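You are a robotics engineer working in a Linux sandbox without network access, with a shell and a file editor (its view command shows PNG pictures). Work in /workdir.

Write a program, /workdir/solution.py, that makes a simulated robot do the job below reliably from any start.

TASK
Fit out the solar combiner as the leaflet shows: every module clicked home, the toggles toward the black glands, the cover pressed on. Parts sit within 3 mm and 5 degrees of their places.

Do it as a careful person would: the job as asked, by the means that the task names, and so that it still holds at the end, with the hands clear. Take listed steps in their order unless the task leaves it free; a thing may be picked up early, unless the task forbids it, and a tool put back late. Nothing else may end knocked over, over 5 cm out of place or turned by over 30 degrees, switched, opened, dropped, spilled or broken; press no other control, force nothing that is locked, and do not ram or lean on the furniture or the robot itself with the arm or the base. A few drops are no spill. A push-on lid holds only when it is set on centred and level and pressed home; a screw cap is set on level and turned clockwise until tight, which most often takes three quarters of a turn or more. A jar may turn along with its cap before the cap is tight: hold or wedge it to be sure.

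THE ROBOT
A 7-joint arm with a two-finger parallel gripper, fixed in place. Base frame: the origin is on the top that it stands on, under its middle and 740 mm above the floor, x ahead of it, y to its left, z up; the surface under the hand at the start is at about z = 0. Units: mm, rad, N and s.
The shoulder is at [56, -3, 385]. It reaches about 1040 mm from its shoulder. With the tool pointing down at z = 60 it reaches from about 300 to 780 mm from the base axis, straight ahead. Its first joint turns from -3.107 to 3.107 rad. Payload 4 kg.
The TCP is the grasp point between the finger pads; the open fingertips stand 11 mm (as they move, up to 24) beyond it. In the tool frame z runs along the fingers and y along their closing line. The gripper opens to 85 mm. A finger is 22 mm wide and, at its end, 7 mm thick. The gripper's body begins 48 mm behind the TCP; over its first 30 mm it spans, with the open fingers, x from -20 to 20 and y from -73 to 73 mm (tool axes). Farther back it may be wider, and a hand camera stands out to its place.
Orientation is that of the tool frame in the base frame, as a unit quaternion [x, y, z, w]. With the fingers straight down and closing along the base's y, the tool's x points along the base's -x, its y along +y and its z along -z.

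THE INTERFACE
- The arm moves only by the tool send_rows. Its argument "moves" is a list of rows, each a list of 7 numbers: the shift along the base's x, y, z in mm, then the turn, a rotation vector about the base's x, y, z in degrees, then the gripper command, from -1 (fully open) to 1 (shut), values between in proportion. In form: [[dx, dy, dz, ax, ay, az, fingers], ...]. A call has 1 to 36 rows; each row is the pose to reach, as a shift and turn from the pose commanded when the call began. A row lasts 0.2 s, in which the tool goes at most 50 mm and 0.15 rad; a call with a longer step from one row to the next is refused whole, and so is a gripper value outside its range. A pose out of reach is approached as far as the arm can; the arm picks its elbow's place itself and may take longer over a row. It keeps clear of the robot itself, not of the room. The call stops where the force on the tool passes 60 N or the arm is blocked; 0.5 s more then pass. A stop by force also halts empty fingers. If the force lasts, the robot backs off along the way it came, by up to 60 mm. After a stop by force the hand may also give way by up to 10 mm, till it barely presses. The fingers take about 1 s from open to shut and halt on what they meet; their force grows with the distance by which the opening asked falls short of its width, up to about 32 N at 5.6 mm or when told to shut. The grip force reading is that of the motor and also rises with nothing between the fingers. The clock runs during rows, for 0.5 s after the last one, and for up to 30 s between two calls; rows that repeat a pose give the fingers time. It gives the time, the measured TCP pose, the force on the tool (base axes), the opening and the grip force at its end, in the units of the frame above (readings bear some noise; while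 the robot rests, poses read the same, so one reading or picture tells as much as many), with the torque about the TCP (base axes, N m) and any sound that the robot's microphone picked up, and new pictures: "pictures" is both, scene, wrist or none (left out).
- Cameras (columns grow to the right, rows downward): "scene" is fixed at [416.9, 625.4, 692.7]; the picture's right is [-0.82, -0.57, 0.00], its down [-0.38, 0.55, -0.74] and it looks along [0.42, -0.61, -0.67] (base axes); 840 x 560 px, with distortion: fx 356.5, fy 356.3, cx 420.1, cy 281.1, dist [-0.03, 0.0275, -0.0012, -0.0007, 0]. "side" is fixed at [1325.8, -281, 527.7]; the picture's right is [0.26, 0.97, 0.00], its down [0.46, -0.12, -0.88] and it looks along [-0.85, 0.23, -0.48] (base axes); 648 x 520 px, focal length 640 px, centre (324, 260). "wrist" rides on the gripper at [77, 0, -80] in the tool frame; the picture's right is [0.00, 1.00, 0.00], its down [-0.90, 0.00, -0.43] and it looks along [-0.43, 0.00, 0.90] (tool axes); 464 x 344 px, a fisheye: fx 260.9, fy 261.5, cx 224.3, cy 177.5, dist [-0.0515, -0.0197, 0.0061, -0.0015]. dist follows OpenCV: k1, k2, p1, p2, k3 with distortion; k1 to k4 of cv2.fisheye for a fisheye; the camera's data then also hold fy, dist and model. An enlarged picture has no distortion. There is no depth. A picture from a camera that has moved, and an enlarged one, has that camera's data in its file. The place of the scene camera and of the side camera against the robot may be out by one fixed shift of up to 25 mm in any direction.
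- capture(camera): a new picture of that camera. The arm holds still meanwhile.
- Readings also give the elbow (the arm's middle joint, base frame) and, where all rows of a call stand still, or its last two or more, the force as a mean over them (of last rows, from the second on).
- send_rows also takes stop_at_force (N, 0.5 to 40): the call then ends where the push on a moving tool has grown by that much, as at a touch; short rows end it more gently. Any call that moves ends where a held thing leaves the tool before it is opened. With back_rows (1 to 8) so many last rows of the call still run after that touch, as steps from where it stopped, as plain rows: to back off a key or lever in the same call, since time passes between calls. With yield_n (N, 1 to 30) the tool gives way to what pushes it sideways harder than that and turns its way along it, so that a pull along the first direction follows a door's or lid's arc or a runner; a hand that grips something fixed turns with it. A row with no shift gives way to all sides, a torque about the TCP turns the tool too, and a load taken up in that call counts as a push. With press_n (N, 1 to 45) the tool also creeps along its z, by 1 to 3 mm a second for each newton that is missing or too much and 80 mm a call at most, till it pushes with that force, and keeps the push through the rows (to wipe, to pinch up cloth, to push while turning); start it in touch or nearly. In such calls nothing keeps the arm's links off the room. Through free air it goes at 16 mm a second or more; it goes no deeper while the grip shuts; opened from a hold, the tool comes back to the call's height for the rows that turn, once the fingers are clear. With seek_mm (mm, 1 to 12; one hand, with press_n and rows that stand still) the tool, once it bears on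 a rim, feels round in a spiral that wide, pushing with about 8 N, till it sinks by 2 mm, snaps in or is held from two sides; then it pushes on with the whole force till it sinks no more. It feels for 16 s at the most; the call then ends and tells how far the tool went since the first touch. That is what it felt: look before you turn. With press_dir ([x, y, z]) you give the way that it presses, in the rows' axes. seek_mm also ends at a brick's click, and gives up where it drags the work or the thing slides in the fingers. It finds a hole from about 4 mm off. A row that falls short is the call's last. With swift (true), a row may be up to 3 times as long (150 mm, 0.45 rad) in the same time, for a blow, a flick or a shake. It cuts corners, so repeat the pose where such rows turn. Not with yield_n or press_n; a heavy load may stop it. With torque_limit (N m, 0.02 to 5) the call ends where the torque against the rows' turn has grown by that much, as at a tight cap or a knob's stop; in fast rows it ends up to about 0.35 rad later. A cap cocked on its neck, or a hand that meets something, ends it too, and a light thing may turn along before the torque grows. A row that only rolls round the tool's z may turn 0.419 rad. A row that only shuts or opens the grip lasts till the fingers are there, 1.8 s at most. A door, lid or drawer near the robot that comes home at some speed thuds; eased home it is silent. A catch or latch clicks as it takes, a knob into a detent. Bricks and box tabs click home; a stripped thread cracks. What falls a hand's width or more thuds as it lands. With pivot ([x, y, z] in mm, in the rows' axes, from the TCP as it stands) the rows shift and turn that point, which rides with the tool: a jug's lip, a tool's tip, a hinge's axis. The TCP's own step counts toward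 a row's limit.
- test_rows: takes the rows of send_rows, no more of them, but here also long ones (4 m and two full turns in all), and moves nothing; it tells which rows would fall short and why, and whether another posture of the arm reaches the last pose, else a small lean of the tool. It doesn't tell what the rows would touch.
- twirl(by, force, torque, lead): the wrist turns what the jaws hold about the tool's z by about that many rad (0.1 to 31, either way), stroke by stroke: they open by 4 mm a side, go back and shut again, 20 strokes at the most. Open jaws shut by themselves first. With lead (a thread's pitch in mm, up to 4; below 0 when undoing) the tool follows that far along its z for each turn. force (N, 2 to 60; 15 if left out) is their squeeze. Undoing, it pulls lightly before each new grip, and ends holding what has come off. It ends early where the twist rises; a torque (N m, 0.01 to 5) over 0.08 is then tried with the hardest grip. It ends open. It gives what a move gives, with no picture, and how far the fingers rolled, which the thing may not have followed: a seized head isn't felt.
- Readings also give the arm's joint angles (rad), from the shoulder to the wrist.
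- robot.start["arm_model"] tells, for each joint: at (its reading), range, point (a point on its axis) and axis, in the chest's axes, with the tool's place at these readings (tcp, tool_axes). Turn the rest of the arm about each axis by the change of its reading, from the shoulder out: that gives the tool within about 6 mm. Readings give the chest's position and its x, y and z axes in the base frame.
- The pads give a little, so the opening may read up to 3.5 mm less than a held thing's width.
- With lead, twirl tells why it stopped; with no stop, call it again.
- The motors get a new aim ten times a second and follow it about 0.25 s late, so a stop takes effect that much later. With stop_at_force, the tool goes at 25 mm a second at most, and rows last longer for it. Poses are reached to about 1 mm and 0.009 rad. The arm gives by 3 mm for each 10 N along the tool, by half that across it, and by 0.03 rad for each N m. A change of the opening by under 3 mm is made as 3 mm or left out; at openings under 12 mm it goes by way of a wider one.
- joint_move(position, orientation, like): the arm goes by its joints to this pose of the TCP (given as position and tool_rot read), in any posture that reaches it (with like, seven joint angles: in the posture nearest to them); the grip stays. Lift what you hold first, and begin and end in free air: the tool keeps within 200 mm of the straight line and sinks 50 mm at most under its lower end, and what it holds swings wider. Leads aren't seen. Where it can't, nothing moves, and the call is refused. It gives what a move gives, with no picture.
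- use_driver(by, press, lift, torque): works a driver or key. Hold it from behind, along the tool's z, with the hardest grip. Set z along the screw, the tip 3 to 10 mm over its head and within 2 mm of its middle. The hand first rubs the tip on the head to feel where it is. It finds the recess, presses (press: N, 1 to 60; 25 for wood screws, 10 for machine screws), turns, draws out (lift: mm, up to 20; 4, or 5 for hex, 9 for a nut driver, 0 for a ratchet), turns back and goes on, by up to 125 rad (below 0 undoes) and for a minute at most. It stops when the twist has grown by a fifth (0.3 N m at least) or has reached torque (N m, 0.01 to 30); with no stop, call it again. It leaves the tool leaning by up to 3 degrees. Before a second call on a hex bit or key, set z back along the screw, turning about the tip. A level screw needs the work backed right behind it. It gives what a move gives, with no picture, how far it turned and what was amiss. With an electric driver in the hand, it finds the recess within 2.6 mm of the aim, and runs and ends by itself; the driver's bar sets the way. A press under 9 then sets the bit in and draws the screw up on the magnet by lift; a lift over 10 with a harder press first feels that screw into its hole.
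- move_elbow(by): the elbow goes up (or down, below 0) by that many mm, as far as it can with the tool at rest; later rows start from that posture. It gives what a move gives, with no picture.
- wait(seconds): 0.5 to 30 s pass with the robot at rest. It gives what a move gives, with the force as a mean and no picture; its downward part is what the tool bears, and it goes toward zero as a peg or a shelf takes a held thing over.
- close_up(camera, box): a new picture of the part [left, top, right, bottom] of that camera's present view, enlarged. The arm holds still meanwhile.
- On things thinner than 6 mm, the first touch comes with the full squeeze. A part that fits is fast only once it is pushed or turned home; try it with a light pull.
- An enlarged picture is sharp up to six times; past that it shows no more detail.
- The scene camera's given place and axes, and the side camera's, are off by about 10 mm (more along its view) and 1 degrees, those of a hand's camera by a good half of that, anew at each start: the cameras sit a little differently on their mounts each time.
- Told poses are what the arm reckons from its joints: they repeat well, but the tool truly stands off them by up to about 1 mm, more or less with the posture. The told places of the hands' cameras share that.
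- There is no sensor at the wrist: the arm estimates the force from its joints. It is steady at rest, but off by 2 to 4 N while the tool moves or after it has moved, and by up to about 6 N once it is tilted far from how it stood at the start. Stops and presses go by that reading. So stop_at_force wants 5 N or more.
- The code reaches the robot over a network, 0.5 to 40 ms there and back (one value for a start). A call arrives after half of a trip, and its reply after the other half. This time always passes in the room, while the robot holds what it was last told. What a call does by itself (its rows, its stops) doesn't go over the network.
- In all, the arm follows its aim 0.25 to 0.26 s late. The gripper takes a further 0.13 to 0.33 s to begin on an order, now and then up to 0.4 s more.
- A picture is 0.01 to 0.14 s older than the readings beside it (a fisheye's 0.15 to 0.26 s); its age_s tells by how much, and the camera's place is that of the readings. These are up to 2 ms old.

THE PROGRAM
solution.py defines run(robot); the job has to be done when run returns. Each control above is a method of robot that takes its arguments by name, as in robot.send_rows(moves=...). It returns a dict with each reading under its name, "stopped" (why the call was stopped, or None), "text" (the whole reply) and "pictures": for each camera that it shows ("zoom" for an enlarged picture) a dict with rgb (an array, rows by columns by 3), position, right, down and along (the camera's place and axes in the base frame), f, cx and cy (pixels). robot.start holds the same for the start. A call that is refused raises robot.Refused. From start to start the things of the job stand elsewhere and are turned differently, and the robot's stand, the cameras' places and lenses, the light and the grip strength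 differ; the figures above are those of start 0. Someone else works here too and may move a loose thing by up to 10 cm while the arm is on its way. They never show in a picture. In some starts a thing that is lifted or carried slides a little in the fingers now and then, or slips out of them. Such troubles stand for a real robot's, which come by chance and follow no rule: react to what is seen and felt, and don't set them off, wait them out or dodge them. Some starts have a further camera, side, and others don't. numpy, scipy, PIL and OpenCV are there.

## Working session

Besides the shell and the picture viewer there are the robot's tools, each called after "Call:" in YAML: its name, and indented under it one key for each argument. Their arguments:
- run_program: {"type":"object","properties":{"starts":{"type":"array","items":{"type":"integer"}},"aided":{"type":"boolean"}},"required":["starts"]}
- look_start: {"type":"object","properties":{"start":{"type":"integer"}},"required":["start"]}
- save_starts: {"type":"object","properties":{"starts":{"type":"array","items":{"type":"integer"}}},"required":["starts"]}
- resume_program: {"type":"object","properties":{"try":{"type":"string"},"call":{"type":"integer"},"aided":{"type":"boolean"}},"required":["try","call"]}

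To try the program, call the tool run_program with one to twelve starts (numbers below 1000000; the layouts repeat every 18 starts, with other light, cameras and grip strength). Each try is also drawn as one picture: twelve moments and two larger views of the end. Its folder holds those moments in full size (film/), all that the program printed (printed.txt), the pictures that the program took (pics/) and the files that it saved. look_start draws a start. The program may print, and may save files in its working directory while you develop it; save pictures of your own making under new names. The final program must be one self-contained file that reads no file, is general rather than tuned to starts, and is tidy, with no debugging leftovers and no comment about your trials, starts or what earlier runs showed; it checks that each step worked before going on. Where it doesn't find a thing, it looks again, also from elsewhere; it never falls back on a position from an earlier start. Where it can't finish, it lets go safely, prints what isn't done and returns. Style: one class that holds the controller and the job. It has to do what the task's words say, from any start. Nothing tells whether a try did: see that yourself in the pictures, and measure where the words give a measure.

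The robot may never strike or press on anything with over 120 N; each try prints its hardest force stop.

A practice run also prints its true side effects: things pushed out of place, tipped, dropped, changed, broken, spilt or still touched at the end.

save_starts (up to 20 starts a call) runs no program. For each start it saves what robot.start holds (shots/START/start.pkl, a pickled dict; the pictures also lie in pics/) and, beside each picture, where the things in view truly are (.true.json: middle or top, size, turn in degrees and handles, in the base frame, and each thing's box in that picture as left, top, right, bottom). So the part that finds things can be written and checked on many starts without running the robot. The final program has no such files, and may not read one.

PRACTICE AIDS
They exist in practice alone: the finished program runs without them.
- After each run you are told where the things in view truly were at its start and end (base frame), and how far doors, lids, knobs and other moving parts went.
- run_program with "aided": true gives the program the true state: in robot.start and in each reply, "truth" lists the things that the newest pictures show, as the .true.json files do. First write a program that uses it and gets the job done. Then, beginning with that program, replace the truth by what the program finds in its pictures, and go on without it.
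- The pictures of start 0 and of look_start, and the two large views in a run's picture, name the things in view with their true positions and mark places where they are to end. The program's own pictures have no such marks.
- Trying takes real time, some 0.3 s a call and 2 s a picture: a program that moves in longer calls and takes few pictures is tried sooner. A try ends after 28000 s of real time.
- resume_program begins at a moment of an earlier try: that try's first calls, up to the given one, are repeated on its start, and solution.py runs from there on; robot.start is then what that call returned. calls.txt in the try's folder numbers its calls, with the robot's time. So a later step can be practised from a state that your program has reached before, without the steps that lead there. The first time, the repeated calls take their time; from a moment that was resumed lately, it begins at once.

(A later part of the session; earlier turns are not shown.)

```bash
cd /workdir && ls && wc -l src/*.py && cat build.sh && cat src/p1.py
```

```text
__pycache__
boxes.pkl
build.sh
chk.py
dev1.py
dv.py
ex.py
kin.py
lay.py
lg.sh
m1.pkl
m1.py
m2.pkl
m2.py
m3.pkl
m3.py
main.py
meas.py
mont.py
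pics
rect.py
runs
shots
sol_dev.py
solution.py
src
start0
stf.py
sv.py
t1.py
t2.py
t3.py
t3b.py
t4.py
t5.py
t6.py
t7.py
t8.py
v
vw.py
  247 src/p1.py
  415 src/p2.py
  151 src/p3.py
  271 src/p4.py
  258 src/p5.py
 1342 total
#!/bin/sh
cat src/p[0-9].py > main.py
"""Fits out the solar combiner: breakers, isolator, surge base, cartridges, end stop and cover.

Lengths are in mm and forces in N. A pose is a 4x4 matrix, in the robot's base frame unless said
otherwise. The frame of the box, and of each part as it sits in the box, has x along the rail
toward the end stop, y away from the glands and z up, from the middle of its underside.
"""
import itertools
from collections import Counter
from dataclasses import dataclass
from functools import lru_cache
from types import SimpleNamespace

import cv2
import numpy as np
from scipy.fft import irfft2, next_fast_len, rfft2
from scipy.optimize import least_squares
from scipy.spatial.transform import Rotation

UP = np.array([0.0, 0.0, 1.0])


# ---------------------------------------------------------------- poses

def frame(axes=np.eye(3), origin=(0, 0, 0)):
    pose = np.eye(4)
    pose[:3, :3], pose[:3, 3] = axes, origin
    return pose


def shift(x=0.0, y=0.0, z=0.0):
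    return frame(origin=(x, y, z))


def turn(x=0.0, y=0.0, z=0.0):
    """A turn by a rotation vector in degrees."""
    return frame(cv2.Rodrigues(np.radians([x, y, z]))[0])


def about_z(angle):
    c, s = np.cos(angle), np.sin(angle)
    return np.array([[c, -s, 0], [s, c, 0], [0, 0, 1]])


def about_y(angle):
    c, s = np.cos(angle), np.sin(angle)
    return np.array([[c, 0, s], [0, 1, 0], [-s, 0, c]])


def twist(values):
    """A pose from a shift and a rotation vector in degrees."""
    return shift(*values[:3]) @ turn(*values[3:])


def inv(pose):
    return frame(pose[:3, :3].T, -pose[:3, :3].T @ pose[:3, 3])


def apply(pose, points):
    return np.asarray(points, float) @ pose[:3, :3].T + pose[:3, 3]


def rotvec(axes):
    return Rotation.from_matrix(axes).as_rotvec(degrees=True)


def unit(vector):
    return vector / np.linalg.norm(vector, axis=-1, keepdims=True)


def wrap(angle):
    return (angle + np.pi) % (2 * np.pi) - np.pi


def heading(vector):
    return np.degrees(np.arctan2(vector[1], vector[0]))


# ---------------------------------------------------------------- shapes

def blocks(*rows):
    """Rows of (x0, x1, y0, y1, z0, z1) as an array of low and high corners."""
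    return np.array([row[:6] for row in rows], float).reshape(-1, 3, 2).transpose(0, 2, 1)


def pair(x0, x1, y0, y1, *rest):
    return [(x0, x1, y0, y1, *rest), (x0, x1, -y1, -y0, *rest)]


def module(half, toggle, colour):
    return [*pair(-half, half, 17.85, 40, 0, 5, 'white'), (-half, half, -40, 40, 5, 44, 'white'),
            (-half, half, -22.5, 22.5, 44, 64, 'white'), (-toggle, toggle, -17, -7, 64, 70.7, colour)]


SHAPES = {
    'box': [(-98, 98, -68, 68, 0, 5.1, 'case'), *pair(-98, 98, 61.1, 68, 5.1, 25.2, 'case'),
            (91.1, 98, -61.1, 61.1, 5.1, 25.2, 'case'), (-98, -91.1, -61.1, 61.1, 5.1, 25.2, 'case'),
            *pair(-94.3, 94.3, 61.1, 64.2, 25.2, 31.5, 'case'),
            (91.1, 94.3, -61.1, 61.1, 25.2, 31.5, 'case'), (-94.3, -91.1, -61.1, 61.1, 25.2, 31.5, 'case'),
            (-76.2, 87.7, -17.2, 17.2, 5.1, 11.9, 'case'), (-75.3, 84.05, 44, 58.15, 5.1, 5.2, 'label'),
            *pair(98, 113.9, 36.3, 53.8, 0, 3.4, 'case'), *pair(-113.9, -98, 36.3, 53.8, 0, 3.4, 'case'),
            (-84.8, -76.2, -22.3, 22.3, 5.1, 39.7, 'black'),
            *[(x - 8, x + 8, -85, -68, 5, 21, 'gland') for x in (-66, -33, 0, 33, 66)]],
    'breaker': module(8.8, 5.7, 'blue'),
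    'isolator': module(17.8, 14.1, 'red'),
    'surge base': [*pair(-17.8, 17.8, 17.85, 40, 0, 5, 'slate'), (-17.8, 17.8, -40, 40, 5, 22, 'slate'),
                   *pair(-17.8, 17.8, 23, 40, 22, 44, 'slate')],
    'cartridge': [(-8.85, 8.85, -22.5, 22.5, 0, 42, 'orange'), (-6, 6, -4.2, 4.2, 42, 42.1, 'green')],
    'end stop': [*pair(-4.5, 4.5, 17.8, 22.5, 0, 5, 'yellow'), (-4.5, 4.5, -22.5, 22.5, 5, 33, 'yellow')],
    'cover': [(-98, 98, -68, 68, 0, 63, 'glass'), (-25, 25, -7, 7, 63, 77, 'handle')],
    'leaflet foot': [(-250, 250, -50, 50, -1, 0, 'table'), (-210, 210, 0, 50, 0, 1, 'white')],
}
BLOCKS = {kind: blocks(*rows) for kind, rows in SHAPES.items()}
COLOURS = {kind: np.array([row[6] for row in rows]) for kind, rows in SHAPES.items()}
CORNERS = np.array(list(itertools.product((0, 1), repeat=3)))
RESTS = {'upright': turn(), 'left': turn(y=-90), 'right': turn(y=90),
         'front': turn(x=-90), 'back': turn(x=90), 'over': turn(x=180)}


@dataclass(eq=False)
class Part:
    """A part, how well it last matched a picture, and whether its toggle or window has been seen."""
    kind: str
    pose: np.ndarray
    merit: float = 1.0
    marked: bool = False
    inspected: bool = False

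    @property
    def centre(self):
        return apply(self.pose, middle(self.kind))


def opaque(kind):
    return BLOCKS[kind][COLOURS[kind] != 'glass']


def corners(parts):
    return parts[:, None, 0] + CORNERS * (parts[:, None, 1] - parts[:, None, 0])


@lru_cache(maxsize=None)
def middle(kind):
    return (BLOCKS[kind][:, 0].min(0) + BLOCKS[kind][:, 1].max(0)) / 2


@lru_cache(maxsize=None)
def height(kind, rest):
    """How high the middle of a part is in a rest."""
    return -apply(RESTS[rest], corners(BLOCKS[kind]) - middle(kind))[..., 2].min()


def resting(kind, rest, yaw, spot):
    """The pose of a part that rests on the table with its middle over the spot."""
    return frame(about_z(np.radians(yaw)), (spot[0], spot[1], height(kind, rest))) @ RESTS[rest] @ shift(*-middle(kind))


def rest_of(pose):
    return max(RESTS, key=lambda rest: RESTS[rest][2, :3] @ pose[2, :3])


def placed(parts, pose):
    """Blocks at a pose, as rows of middle, half size and axes."""
    axes = np.broadcast_to(pose[:3, :3].ravel(), (len(parts), 9))
    return np.c_[apply(pose, parts.mean(1)), (parts[:, 1] - parts[:, 0]) / 2, axes]


def clearance(first, second, limit=40.0):
    """The gap between two sets of placed blocks by separating axes, up to the limit."""
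    axes = second[:, 6:].reshape(-1, 3, 3)
    offset = first[:, None, :3] - second[None, :, :3]
    outside = np.maximum(abs(np.einsum('abi,bij->abj', offset, axes)) - second[None, :, 3:6], 0)
    i, j = np.nonzero(np.linalg.norm(outside, axis=2) - np.linalg.norm(first[:, None, 3:6], axis=2) < limit)
    if len(i) == 0:
        return limit
    a, b = first[i, 6:].reshape(-1, 3, 3).transpose(0, 2, 1), axes[j].transpose(0, 2, 1)
    tests = np.concatenate([a, b, np.cross(a[:, :, None], b[:, None]).reshape(-1, 9, 3)], axis=1)
    gaps = (abs(tests @ offset[i, j][..., None]) - abs(tests @ a.transpose(0, 2, 1)) @ first[i, 3:6, None]
            - abs(tests @ b.transpose(0, 2, 1)) @ second[j, 3:6, None])[..., 0]
    size = np.linalg.norm(tests, axis=2)
    return min(limit, np.where(size > 0.01, gaps / np.maximum(size, 0.01), -np.inf).max(1).min())


# ---------------------------------------------------------------- the robot

SHOULDER = np.array([60.0, 0.0, 384.8])
UPPER_ARM, FOREARM, HAND = 420.8, 314.3, 309.5
JOINT_LIMITS = np.array([2.9, 2.1, 2.9, 2.48, 2.6, 1.98, 2.9])
FULLY_OPEN = 85.0
STAND = blocks((-115, 120, -155, 220, 0, 105), (-105, -35, 130, 200, 105, 1200),
               *[(10, 110, -50, 50, z, z + 85) for z in range(105, 440, 85)])
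DOWN = frame(np.diag([1.0, -1.0, -1.0]))
HAND_BODY = blocks((-38, 38, -42, 42, -110, -48), (-20, 20, -73, 73, -78, -48), (38, 97, -20, 20, -116, -73),
                   (-54, -28, -30, 30, -119, -78), (-47, 47, -47, 47, -355, -110), (0, 82, -47, 47, -165, -135))


def fingertip(width):
    """How far the fingertips stand beyond the TCP at an opening."""
    return np.sqrt(57.5 ** 2 - (width / 2 - 5.7) ** 2) - 33


def fingers(narrow, wide):
    """The room that pads and links take, in the tool frame, between two openings."""
    far, near = fingertip(narrow), fingertip(wide)
    return blocks(*pair(-11, 11, narrow / 2, wide / 2 + 7.5, near - 20, far),
                  *pair(-13, 13, narrow / 2, wide / 2 + 15, near - 38, far - 20),
                  *pair(-20, 20, narrow / 2, wide / 2 + 30, -48, far - 37), (-20, 20, -wide / 2, wide / 2, -60, -45))


def links(q):
    """Poses of the upper arm (at the shoulder), the forearm (at the elbow) and the tool."""
    upper = about_z(q[0]) @ about_y(q[1])
    fore = upper @ about_z(-q[2]) @ about_y(q[3])
    tool = fore @ about_z(-q[4]) @ about_y(q[5]) @ about_z(np.pi - q[6])
    elbow = SHOULDER + UPPER_ARM * upper[:, 2]
    return (frame(upper, SHOULDER), frame(fore, elbow),
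            frame(tool, elbow + FOREARM * fore[:, 2] + HAND * tool[:, 2]))


def posture(tool):
    """Joint angles that put the tool at a pose with the elbow as upright as may be, or None."""
    reach = tool[:3, 3] - HAND * tool[:3, 2] - SHOULDER
    length = np.linalg.norm(reach)
    if not 255 < length < 730:
        return None
    along = reach / length
    up = unit(UP - along * along[2])
    side = np.array([along[1] * up[2] - along[2] * up[1], along[2] * up[0] - along[0] * up[2],
                     along[0] * up[1] - along[1] * up[0]])
    foot = (UPPER_ARM ** 2 - FOREARM ** 2 + length ** 2) / (2 * length)
    for swivel in (0, 0.3, -0.3, 0.6, -0.6):
        elbow = foot * along + np.sqrt(UPPER_ARM ** 2 - foot ** 2) * (up * np.cos(swivel) + side * np.sin(swivel))
        q1, q2 = np.arctan2(elbow[1], elbow[0]), np.arccos(elbow[2] / UPPER_ARM)
        if elbow[:2] @ reach[:2] < 0:
            q1, q2 = wrap(q1 + np.pi), -q2
        upper = about_z(q1) @ about_y(q2)
        fore = upper.T @ (reach - elbow) / FOREARM
        q3, q4 = -np.arctan2(fore[1], fore[0]), np.arccos(min(fore[2], 1))
        hand = (upper @ about_z(-q3) @ about_y(q4)).T @ tool[:3, :3]
        q5, q6 = -np.arctan2(hand[1, 2], hand[0, 2]), np.arccos(min(hand[2, 2], 1))
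        q7 = np.pi - np.arctan2(hand[2, 1], -hand[2, 0])
        if abs(q5) > 2:
            q5, q6, q7 = q5 + np.pi, -q6, q7 + np.pi
        q = wrap(np.array([q1, q2, q3, q4, q5, q6, q7]))
        if (abs(q) < JOINT_LIMITS).all() and abs(q6) > 0.2:
            return q
    return None
```

```bash
cd /workdir && cat src/p2.py
```

```text
# ---------------------------------------------------------------- pictures

SMALL_MARKS = {'blue': 10.0, 'red': 10.0, 'green': 10.0, 'handle': 8.0, 'gland': 4.0}
ROUNDING = {'case': 0.5, 'label': 0.5, 'handle': 2.0, 'glass': 0.0, 'green': 0.0}
GOOD_MATCH = 0.6
EITHER_WAY = ('upright', 'left', 'front', 'over')
RESTS_TO_TRY = {'breaker': tuple(RESTS)[:5], 'isolator': tuple(RESTS)[:5], 'surge base': EITHER_WAY,
                'cartridge': EITHER_WAY, 'end stop': EITHER_WAY, 'cover': ('upright',)}
KINDS_BY_COLOUR = {'vivid': ('cartridge', 'end stop'), 'white': ('breaker', 'isolator', 'surge base'),
                   'dark': ('surge base', 'cover')}
MAP_OF = {'handle': 'dark', 'gland': 'dark', 'black': 'dark', 'orange': 'vivid', 'yellow': 'vivid', 'slate': 'case',
          'label': 'case'}


def make_view(picture):
    axes = Rotation.from_matrix(np.c_[picture['right'], picture['down'], picture['along']]).as_matrix()
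    pose = frame(axes, picture['position'])
    return SimpleNamespace(image=cv2.GaussianBlur(picture['rgb'].astype(np.float32), (0, 0), 0.7),
                           pose=pose, told=pose, f=picture['f'], centre=np.array([picture['cx'], picture['cy']]),
                           size=np.array(picture['rgb'].shape[1::-1]), screens=[], maps=None)


def project(view, points):
    local = apply(inv(view.pose), points)
    return view.centre + view.f * local[..., :2] / np.maximum(local[..., 2:], 1.0)


def ground(view, pixels, height):
    """Where the rays through these pixels meet a level plane."""
    pixels = np.atleast_2d(pixels)
    rays = np.c_[(pixels - view.centre) / view.f, np.ones(len(pixels))] @ view.pose[:3, :3].T
    return view.pose[:3, 3] + rays * (height - view.pose[2, 3]) / np.minimum(rays[:, 2:], -0.05)


def outline(view, parts, pose, image=None, values=itertools.repeat(1)):
    """Paints the blocks, in their order, as the view sees them."""
    image = np.zeros(view.size[::-1], np.uint8) if image is None else image
    points = apply(pose, corners(parts))
    ahead = ((points - view.pose[:3, 3]) @ view.pose[:3, 2]).min(1) > 10
    for pixels, shown, value in zip(project(view, points), ahead, values):
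        if shown:
            cv2.fillConvexPoly(image, cv2.convexHull(np.round(pixels * 16).astype(np.int32)), int(value), shift=4)
    return image


def paint(view, kind, pose):
    """For each colour of a part, where the view should show it."""
    parts, colours = BLOCKS[kind], COLOURS[kind]
    names = list(dict.fromkeys(colours))
    facing = apply(inv(pose), view.pose[:3, 3])[2] > parts[:, 0, 2]
    order = np.argsort(np.where(colours == names[0], 1, 2 * facing), kind='stable')
    labels = outline(view, parts[order], pose, values=[names.index(c) + 1 for c in colours[order]])
    return {name: labels == k + 1 for k, name in enumerate(names) if name != 'glass'}


def ramp(values, low, high):
    return np.clip((values - low) / (high - low), 0, 1)


def colour_maps(view):
    """How much each pixel looks like each colour (0 to 1), judged against the table around it."""
    if view.maps is None:
        log = np.log(view.image + 8)
        features = np.dstack([log[..., 1] - log[..., 0], log[..., 1] - log[..., 2], log[..., 1]])
        small = cv2.resize(features, (58, 58), interpolation=cv2.INTER_AREA)
        plausible = (small[..., 1] > -0.15) & (small[..., 2] > np.percentile(small[..., 2], 75) - 0.9)
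        table = plausible & (small[..., 0] > np.percentile(small[..., 0][plausible], 85) - 0.1)
        for _ in range(3):
            weight = cv2.GaussianBlur(table.astype(np.float32), (0, 0), 7)[..., None]
            level = cv2.GaussianBlur(small * table[..., None], (0, 0), 7)
            level = (level + 0.01 * np.median(small[table], axis=0)) / (weight + 0.01)
            table = plausible & (small[..., 0] > level[..., 0] - 0.05) & (small[..., 2] > level[..., 2] - 0.4)
        teal, warm, light = cv2.split(features - cv2.resize(level, tuple(view.size)))
        bare = ramp(teal, -0.045, -0.105)
        plain = ramp(warm, 0.35, 0.2) * ramp(warm, -0.3, -0.15) * ramp(teal, -0.6, -0.45)
        dark = ramp(light, -0.25, -0.6) * ramp(teal, 0.05, -0.05) * ramp(warm, 0.45, 0.3)
        vivid = ramp(warm, 0.15, 0.28)
        reddish = ramp(-features[..., 0] / np.maximum(warm, 0.1), 0.2, 0.45)
        view.maps = {
            'table': (1 - bare) * (1 - dark) * (1 - vivid) * ramp(warm, -0.3, -0.15),
            'white': bare * plain * ramp(light, -1.0, -0.6),
            'dark': np.maximum(dark, bare * plain * ramp(light, -0.05, -0.25)),
            'case': np.maximum(bare, dark),
            'slate': np.maximum(dark, bare * plain * ramp(light, 0.15, -0.15)),
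            'vivid': vivid * np.maximum(bare, 1 - dark),
            'orange': vivid * reddish,
            'yellow': vivid * (1 - reddish),
            'blue': ramp(warm, -0.15, -0.3),
            'red': ramp(teal, -0.45, -0.65) * ramp(warm, 0.45, 0.3),
            'green': vivid * ramp(teal, -0.1, 0.0),
        }
    return view.maps


def gains(view):
    """The colour maps as votes from -1 to 1; pixels behind the view's screens cast none."""
    free = np.ones(view.size[::-1], np.float32)
    for parts, pose in view.screens:
        free[outline(view, parts, pose) > 0] = 0
    return {name: (2 * value - 1).astype(np.float32) * free for name, value in colour_maps(view).items()}


def from_above(view, maps, point, span, step):
    """The maps as a camera at the same place would see them looking straight down at a point."""
    count = int(2 * span / step) | 1
    top = SimpleNamespace(pose=frame(np.diag([1.0, -1.0, -1.0]), view.pose[:3, 3]), size=np.array([count, count]),
                          f=(view.pose[2, 3] - point[2]) / step, centre=np.zeros(2))
    top.centre = count // 2 - project(top, point)
    pixels = np.stack(np.meshgrid(np.arange(count), np.arange(count)), axis=-1).reshape(-1, 2)
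    source = project(view, ground(top, pixels, point[2])).astype(np.float32).reshape(count, count, 2)
    return top, {name: cv2.remap(value, source, None, cv2.INTER_LINEAR) for name, value in maps.items()}


def match(view, votes, kind, rests, point, span, step, yaws, ring=0):
    """Tries a part at every place within span of a point; gives (score, pose) for each rest and yaw, best first."""
    radius = 0.62 * np.linalg.norm(opaque(kind)[:, 1].max(0) - opaque(kind)[:, 0].min(0)) + ring + 8
    names = {MAP_OF.get(colour, colour) for colour in COLOURS[kind] if colour != 'glass'} | {'table'}
    top, maps = from_above(view, {name: votes[name] for name in names}, point, span + radius, step)
    size, margin = [next_fast_len(int(top.size[0]), real=True)] * 2, int(span / step)
    spectra = {name: rfft2(value, size) for name, value in maps.items()}
    stamp = SimpleNamespace(pose=top.pose, f=top.f, centre=top.centre - margin, size=top.size - 2 * margin)
    found = []
    for rest in rests:
        level = point[2] if kind == 'cover' else height(kind, rest)
        centre = ground(top, top.size // 2, level)[0]
        for yaw in yaws:
            masks = paint(stamp, kind, resting(kind, rest, yaw, centre))
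            layers = [(MAP_OF.get(name, name), mask, SMALL_MARKS.get(name, 1.0)) for name, mask in masks.items()]
            if ring:
                body = np.any(list(masks.values()), axis=0).astype(np.uint8)
                layers.append(('table', cv2.dilate(body, np.ones((3, 3)), iterations=round(ring / step)) > body, 2.0))
            score = irfft2(sum(spectra[name] * rfft2(np.float32(weight) * mask, size).conj()
                               for name, mask, weight in layers), size)
            _, best, _, peak = cv2.minMaxLoc(score[:2 * margin + 1, :2 * margin + 1])
            spot = ground(top, top.size // 2 + np.array(peak) - margin, level)[0]
            found.append((best * step ** 2, resting(kind, rest, yaw, spot)))
    return sorted(found, key=lambda item: -item[0])


@lru_cache(maxsize=None)
def edges(kind):
    """A part's edges in short pieces: middles, half vectors, the two face normals, rounding, worth."""
    parts, pieces = BLOCKS[kind], []
    for (low, high), colour in zip(parts, COLOURS[kind]):
        step, worth = 14 if kind == 'box' or colour == 'glass' else 6, 0.1 if colour == 'glass' else 1.0
        for axis, ends in itertools.product(range(3), itertools.product((-1, 1), repeat=2)):
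            length = high[axis] - low[axis]
            if length < 3 or colour == 'gland':
                continue
            along, first, second = np.roll(np.eye(3), -axis, axis=0) * [[1], [ends[0]], [ends[1]]]
            count = int(np.ceil(length / step))
            for k in range(count):
                point = (low + high) / 2 + (high - low) * ((first + second) / 2 + along * ((k + 0.5) / count - 0.5))
                probes = point + 0.04 * np.array([first + second, first - second, second - first])
                filled = ((probes[:, None] > parts[:, 0]) & (probes[:, None] < parts[:, 1])).all(2).any(1)
                if not filled.any() or (filled[0] and filled.sum() == 2):
                    rounding = 0 if filled.any() else ROUNDING.get(colour, 0.8)
                    pieces.append((point, along * length / count / 2, first, second, rounding, worth))
    return [np.array(column) for column in zip(*pieces)]


def hidden(points, eye, parts):
    """Which points are screened from the eye by the blocks, all in one frame."""
    ray = eye - points
    ray = np.where(abs(ray) < 1e-9, 1e-9, ray)[:, None]
    first, second = (parts[:, 0] + 0.02 - points[:, None]) / ray, (parts[:, 1] - 0.02 - points[:, None]) / ray
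    enter, leave = np.minimum(first, second).max(2), np.maximum(first, second).min(2)
    return ((enter < leave) & (leave > 1e-4) & (enter < 1)).any(1)


def trace(view, kind, pose, reach, others):
    """For each visible piece of edge, the picture's contrast across it, out to reach on both sides."""
    points, halves, first, second, rounding, worth = edges(kind)
    eye = apply(inv(pose), view.pose[:3, 3])
    world = apply(pose, points)
    pixels = project(view, world)
    run = project(view, apply(pose, points + halves)) - pixels
    seen = (pixels > 6).all(1) & (pixels < view.size - 7).all(1) & (np.linalg.norm(run, axis=1) > 1.2)
    for parts, place in [(opaque(kind), pose), *view.screens, *others]:
        seen[seen] = ~hidden(apply(inv(place), world[seen]), apply(inv(place), view.pose[:3, 3]), parts)
    if seen.sum() < 8:
        return None
    points, halves, first, second, rounding, run = (
        column[seen] for column in (points, halves, first, second, rounding, run))
    normal = unit(np.cross(halves, points - eye))
    a, b = (normal * first).sum(1, keepdims=True), (normal * second).sum(1, keepdims=True)
    inward = np.where(a * b > 0, normal * np.sign(a + b) - first - second, -0.29 * (first + second))
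    points = points + inward * rounding[:, None]
    pixels, across = project(view, apply(pose, points)), unit(run[:, ::-1] * [-1, 1])
    grain = apply(inv(view.pose) @ pose, points)[:, 2] / view.f
    count = int(2 * max(1.5, reach / np.median(grain))) + 2
    grid = (pixels[:, None, None] + across[:, None, None] * np.arange(-count - 1, count + 2)[:, None, None] / 2
            + run[:, None, None] * np.linspace(-0.75, 0.75, 7)[:, None])
    samples = cv2.remap(view.image, grid.reshape(len(pixels), -1, 2).astype(np.float32), None, cv2.INTER_LINEAR,
                        borderMode=cv2.BORDER_REPLICATE).reshape(len(pixels), -1, 7, 3).mean(2)
    return SimpleNamespace(points=points, pixels=pixels, across=across, grain=grain, worth=worth[seen],
                           steps=np.arange(-count, count + 1) / 2,
                           contrast=np.linalg.norm(samples[:, 2:] - samples[:, :-2], axis=2))


def sweep(view, kind, pose, spread, others, axes):
    """Tries a grid of poses within the spread; gives the one with most contrast on its edges, and the grid's step."""
    pivot = frame(axes, apply(pose, middle(kind)))
    lever = np.linalg.norm(edges(kind)[0] - middle(kind), axis=1).max()
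    seen = trace(view, kind, pose, 1.5 * (np.linalg.norm(spread[:3]) + lever * np.radians(max(spread[3:]))), others)
    if seen is None:
        return pose, 1.0
    moves = [pivot @ twist(unit_step) @ inv(pivot) @ pose for unit_step in np.eye(6)]
    slopes = np.array([((project(view, apply(moved, seen.points)) - seen.pixels) * seen.across).sum(1) for moved in moves])
    extent = 1.3 * np.array(spread) * np.sqrt((slopes ** 2).mean(1))
    step = 1.0
    while np.prod(2 * (extent // step) + 1) > 8000:
        step *= 1.15
    grid = np.stack(np.meshgrid(*[np.arange(-n, n + 1) * 1.3 * s * step / max(e, 1e-9)
                                  for n, s, e in zip(extent // step, spread, extent)]), axis=-1).reshape(-1, 6)
    profile = np.sqrt(np.minimum(seen.contrast, 25))
    profile = cv2.GaussianBlur(cv2.dilate(profile, np.ones((1, int(1.5 * step) | 1))), (0, 0), step, sigmaY=0.01)
    index = np.clip(np.rint(2 * grid @ slopes).astype(int) + len(seen.steps) // 2, 0, len(seen.steps) - 1)
    score = profile[np.arange(len(profile)), index].mean(1) - 0.02 * ((grid / spread) ** 2).sum(1)
    return pivot @ twist(grid[score.argmax()]) @ inv(pivot) @ pose, step * np.median(seen.grain)


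def fit(view, kind, expected, spread, others=(), axes=np.eye(3)):
    """The pose at which a part's edges lie on those in the view, and how well they do (0 to 1).

    Spread is how far that may well be from the expected pose, along and about the axes (mm, degrees).
    """
    scale = np.r_[1, 1, 1, [np.pi / 180] * 3]
    firmness = 1 / (np.array(spread) * scale) ** 2
    pose, step = sweep(view, kind, expected, spread, others, axes)
    for reach in (2.0 * step + 0.5, 1.2 * step + 0.4, 0.8, 0.6):
        seen = trace(view, kind, pose, reach, others)
        if seen is None:
            return pose, 0.0
        contrast, steps = seen.contrast, seen.steps[1:-1]
        peaks = (contrast[:, 1:-1] >= contrast[:, 2:]) & (contrast[:, 1:-1] > contrast[:, :-2])
        best = (np.sqrt(contrast[:, 1:-1]) * peaks * np.exp(-(steps / steps[-1]) ** 2)).argmax(1)
        before, peak, after = (contrast[np.arange(len(best)), best + k] for k in range(3))
        offset = steps[best] + 0.25 * np.clip((before - after) / np.minimum(before - 2 * peak + after, -1e-6), -1, 1)
        found = (seen.pixels + seen.across * offset[:, None] - view.centre) / view.f
        planes = unit(np.c_[seen.across, -(seen.across * found).sum(1)]) @ view.pose[:3, :3].T
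        strength = ramp(peak, 1.0, 10) * peaks.any(1)
        noise = 0.12 + 0.4 * seen.grain
        for _ in range(3):
            world, pivot = apply(pose, seen.points), apply(pose, middle(kind))
            miss = ((world - view.pose[:3, 3]) * planes).sum(1)
            weight = strength / (1 + (miss / np.maximum(noise, reach / 3)) ** 2) / (3 * noise) ** 2
            slopes = np.c_[planes @ axes, np.cross(world - pivot, planes) @ axes]
            drift = np.r_[(pivot - apply(expected, middle(kind))) @ axes,
                          rotvec(pose[:3, :3] @ expected[:3, :3].T) @ axes] * scale
            change = -np.linalg.solve(slopes.T * weight @ slopes + np.diag(firmness),
                                      slopes.T @ (weight * miss) + firmness * drift)
            pose = frame(axes, pivot) @ twist(change / scale) @ inv(frame(axes, pivot)) @ pose
    return pose, np.average(np.exp(-0.5 * (miss / (1.5 * noise)) ** 2) * np.sqrt(strength), weights=seen.worth)


def box_in(view, point, span, yaws):
    """The box's pose in one view, and how well its edges agree."""
    _, guess = match(view, gains(view), 'box', ['upright'], point, span, 2.5, yaws, ring=12)[0]
    pose, _ = fit(view, 'box', guess, (6, 6, 9, 0.6, 0.6, 2))
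    return fit(view, 'box', pose, (2, 2, 4, 1, 1, 1))


def right_way_round(view, box):
    """How much better the pose fits than its half turn, by the label strip, the black stop and the glands."""
    def rating(pose):
        masks = paint(view, 'box', pose)
        label, stop = (np.log(view.image[masks[name]] + 8).mean() for name in ('label', 'black'))
        return label - stop - colour_maps(view)['table'][masks['gland']].mean()
    return rating(box) - rating(box @ turn(z=180))


def calibrate(views, poses):
    """The wrist camera's true seat on its mount and the box's pose, from the box as each view shows it."""
    level = shift(*poses[0][:2, 3]) @ turn(z=heading(poses[0][:3, 0]))
    marks = corners(blocks((-70, 70, -45, 45, 5, 30)))[0]
    best = np.zeros(12)
    for spread in (2.5, 1.5, None):
        relative = [inv(view.pose) @ pose for view, pose in zip(views, poses)]

        def misses(x):
            gaps = [apply(view.told @ twist(x[:6]) @ seen, marks) - apply(level @ twist(x[6:]), marks)
                    for view, seen in zip(views, relative)]
            return np.r_[np.ravel(gaps) / 1.2, x / [8, 8, 8, 1, 1, 1, 30, 30, 0.4, 0.1, 0.1, 3]]

        best = least_squares(misses, best, loss='soft_l1').x
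        mount, box = twist(best[:6]), level @ twist(best[6:])
        for view in views:
            view.pose = view.told @ mount
        if spread:
            poses = [fit(view, 'box', box, (spread, spread, spread, 0.4, 0.4, 0.4))[0] for view in views]
    return mount, box


def solid(part):
    """A part as a screen: its opaque blocks and its pose."""
    return opaque(part.kind), part.pose


def bulk(part):
    return placed(BLOCKS[part.kind], part.pose)


def covering(view, screens):
    covered = np.zeros(view.size[::-1], np.uint8)
    for parts, pose in screens:
        outline(view, parts, pose, covered)
    return covered


def in_sight(view, kind, pose, others):
    """The share of a part's corners that are in the picture and not behind something else."""
    points = apply(pose, corners(opaque(kind)).reshape(-1, 3))
    pixels = project(view, points)
    seen = (pixels > 2).all(1) & (pixels < view.size - 3).all(1)
    for parts, place in [*view.screens, *others]:
        seen &= ~hidden(apply(inv(place), points), apply(inv(place), view.pose[:3, 3]), parts)
    return seen.mean()


def examine(view, kind, pose, spread, others):
    """Fits a part near a pose and rates it by its edges and colours."""
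    pose, merit = fit(view, kind, pose, spread, others)
    merit *= 0.85 if rest_of(pose) in ('front', 'back', 'over') else 1.0
    free = covering(view, view.screens + others) == 0
    grain = np.linalg.norm(apply(pose, middle(kind)) - view.pose[:3, 3]) / view.f
    maps, marked = colour_maps(view), False
    for colour, mask in paint(view, kind, pose).items():
        shown = mask & free
        if colour in ('blue', 'red', 'green'):
            if shown.sum() > max(16, 20 / grain ** 2):
                marked = bool(maps[colour][shown].mean() > 0.25)
                merit *= 1.15 if marked else 0
        elif shown.sum() <= 0.4 * mask.sum():
            merit = 0
        elif colour == 'handle':
            around = (cv2.dilate(mask.astype(np.uint8), np.ones((3, 3)), iterations=round(8 / grain)) > mask) & free
            merit *= 1.25 * ramp(maps['dark'][shown].mean() - maps['dark'][around].mean(), 0.3, 0.65)
        else:
            merit *= ramp(1 - maps['table'][shown].mean(), 0.3, 0.7)
            merit *= 0.75 + 0.25 * ramp(maps[colour][shown].mean(), 0.1, 0.6)
    return Part(kind, pose, float(merit), marked)


def thickest(view, patch):
    """The pixel deepest inside a patch, and that depth in mm."""
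    depth = cv2.distanceTransform(np.pad(patch.astype(np.uint8), 1), cv2.DIST_L2, 3)[1:-1, 1:-1]
    _, radius, _, pixel = cv2.minMaxLoc(depth)
    return pixel, radius * apply(inv(view.pose), ground(view, pixel, 20)[0])[2] / view.f


def table_in(view):
    """The part of the picture that shows the table and what is on it."""
    table = cv2.morphologyEx((colour_maps(view)['table'] > 0.7).astype(np.uint8), cv2.MORPH_OPEN, np.ones((11, 11)))
    count, labels, stats, _ = cv2.connectedComponentsWithStats(table)
    if count > 1:
        large = 1 + np.flatnonzero(stats[1:, cv2.CC_STAT_AREA] > 0.2 * stats[1:, cv2.CC_STAT_AREA].max())
        table = np.isin(labels, large).astype(np.uint8)
        cv2.fillConvexPoly(table, cv2.convexHull(cv2.findNonZero(table)), 1)
    return table


def candidates(view, votes, kinds, pixel):
    """The likeliest ways for a part of these kinds to make the patch of colour round a pixel."""
    for kind in kinds:
        level, span, ring = (70, 24, 6) if kind == 'cover' else (25, 40, 0)
        guesses = match(view, votes, kind, RESTS_TO_TRY[kind], ground(view, pixel, level)[0], span, 2.0,
                        range(0, 180, 6) if kind == 'cover' else range(0, 360, 12), ring)
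        taken = []
        for score, pose in guesses:
            if score < max(300, 0.65 * guesses[0][0]):
                break
            same_rest = [other for other in taken if other[2, :3] @ pose[2, :3] > 0.9]
            if len(same_rest) < 4 and all(np.sum(pose[:3, :3] * other[:3, :3]) < 2.85 for other in same_rest):
                taken.append(pose)
                yield kind, pose


def scan(view, known, standing):
    """The loose parts as they are now: known ones checked against the view, and new ones found in it."""
    parts = []
    for k, part in enumerate(known):
        others = standing + [solid(other) for other in parts + known[k + 1:]]
        if in_sight(view, part.kind, part.pose, others) >= 0.85:
            seen = examine(view, part.kind, part.pose, (3, 3, 0.4, 0.15, 0.15, 4), others)
            if seen.merit < np.clip(part.merit - 0.2, GOOD_MATCH - 0.05, 0.7):
                continue
            part.pose, part.merit, part.marked = seen.pose, seen.merit, part.marked or seen.marked
        parts.append(part)
    votes = gains(view)
    furniture = np.concatenate([placed(*screen) for screen in standing])
    off_table = 1 - table_in(view)
    for colour, kinds in KINDS_BY_COLOUR.items():
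        tried = off_table.copy()
        for _ in range(7):
            others = standing + [solid(part) for part in parts]
            covered = covering(view, view.screens + others)
            patch = cv2.morphologyEx((votes[colour] > 0.2).astype(np.uint8), cv2.MORPH_CLOSE, np.ones((3, 3)))
            pixel, depth = thickest(view, patch > cv2.dilate(tried | covered, np.ones((3, 3))))
            if depth < 4.5:
                break
            free = {name: value * (covered == 0) for name, value in votes.items()}
            options = [(kind, pose, in_sight(view, kind, pose, others))
                       for kind, pose in candidates(view, free, kinds, pixel)
                       if clearance(placed(BLOCKS[kind], pose), furniture) > -5]
            best = max((examine(view, kind, pose, (3, 3, 0.4, 0.15, 0.15, 7), others)
                        for kind, pose, share in options if share >= 0.5), key=lambda part: part.merit, default=None)
            if best is not None and best.merit > GOOD_MATCH and in_sight(view, best.kind, best.pose, others) >= 0.85:
                rivals = [part for part in parts if clearance(bulk(part), bulk(best)) < -3]
                if all(rival.merit < best.merit for rival in rivals):
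                    parts = [part for part in parts if part not in rivals] + [best]
                    continue
            cv2.circle(tried, pixel, int(35 * view.f / np.linalg.norm(ground(view, pixel, 20) - view.pose[:3, 3])), 1, -1)
    return parts
```

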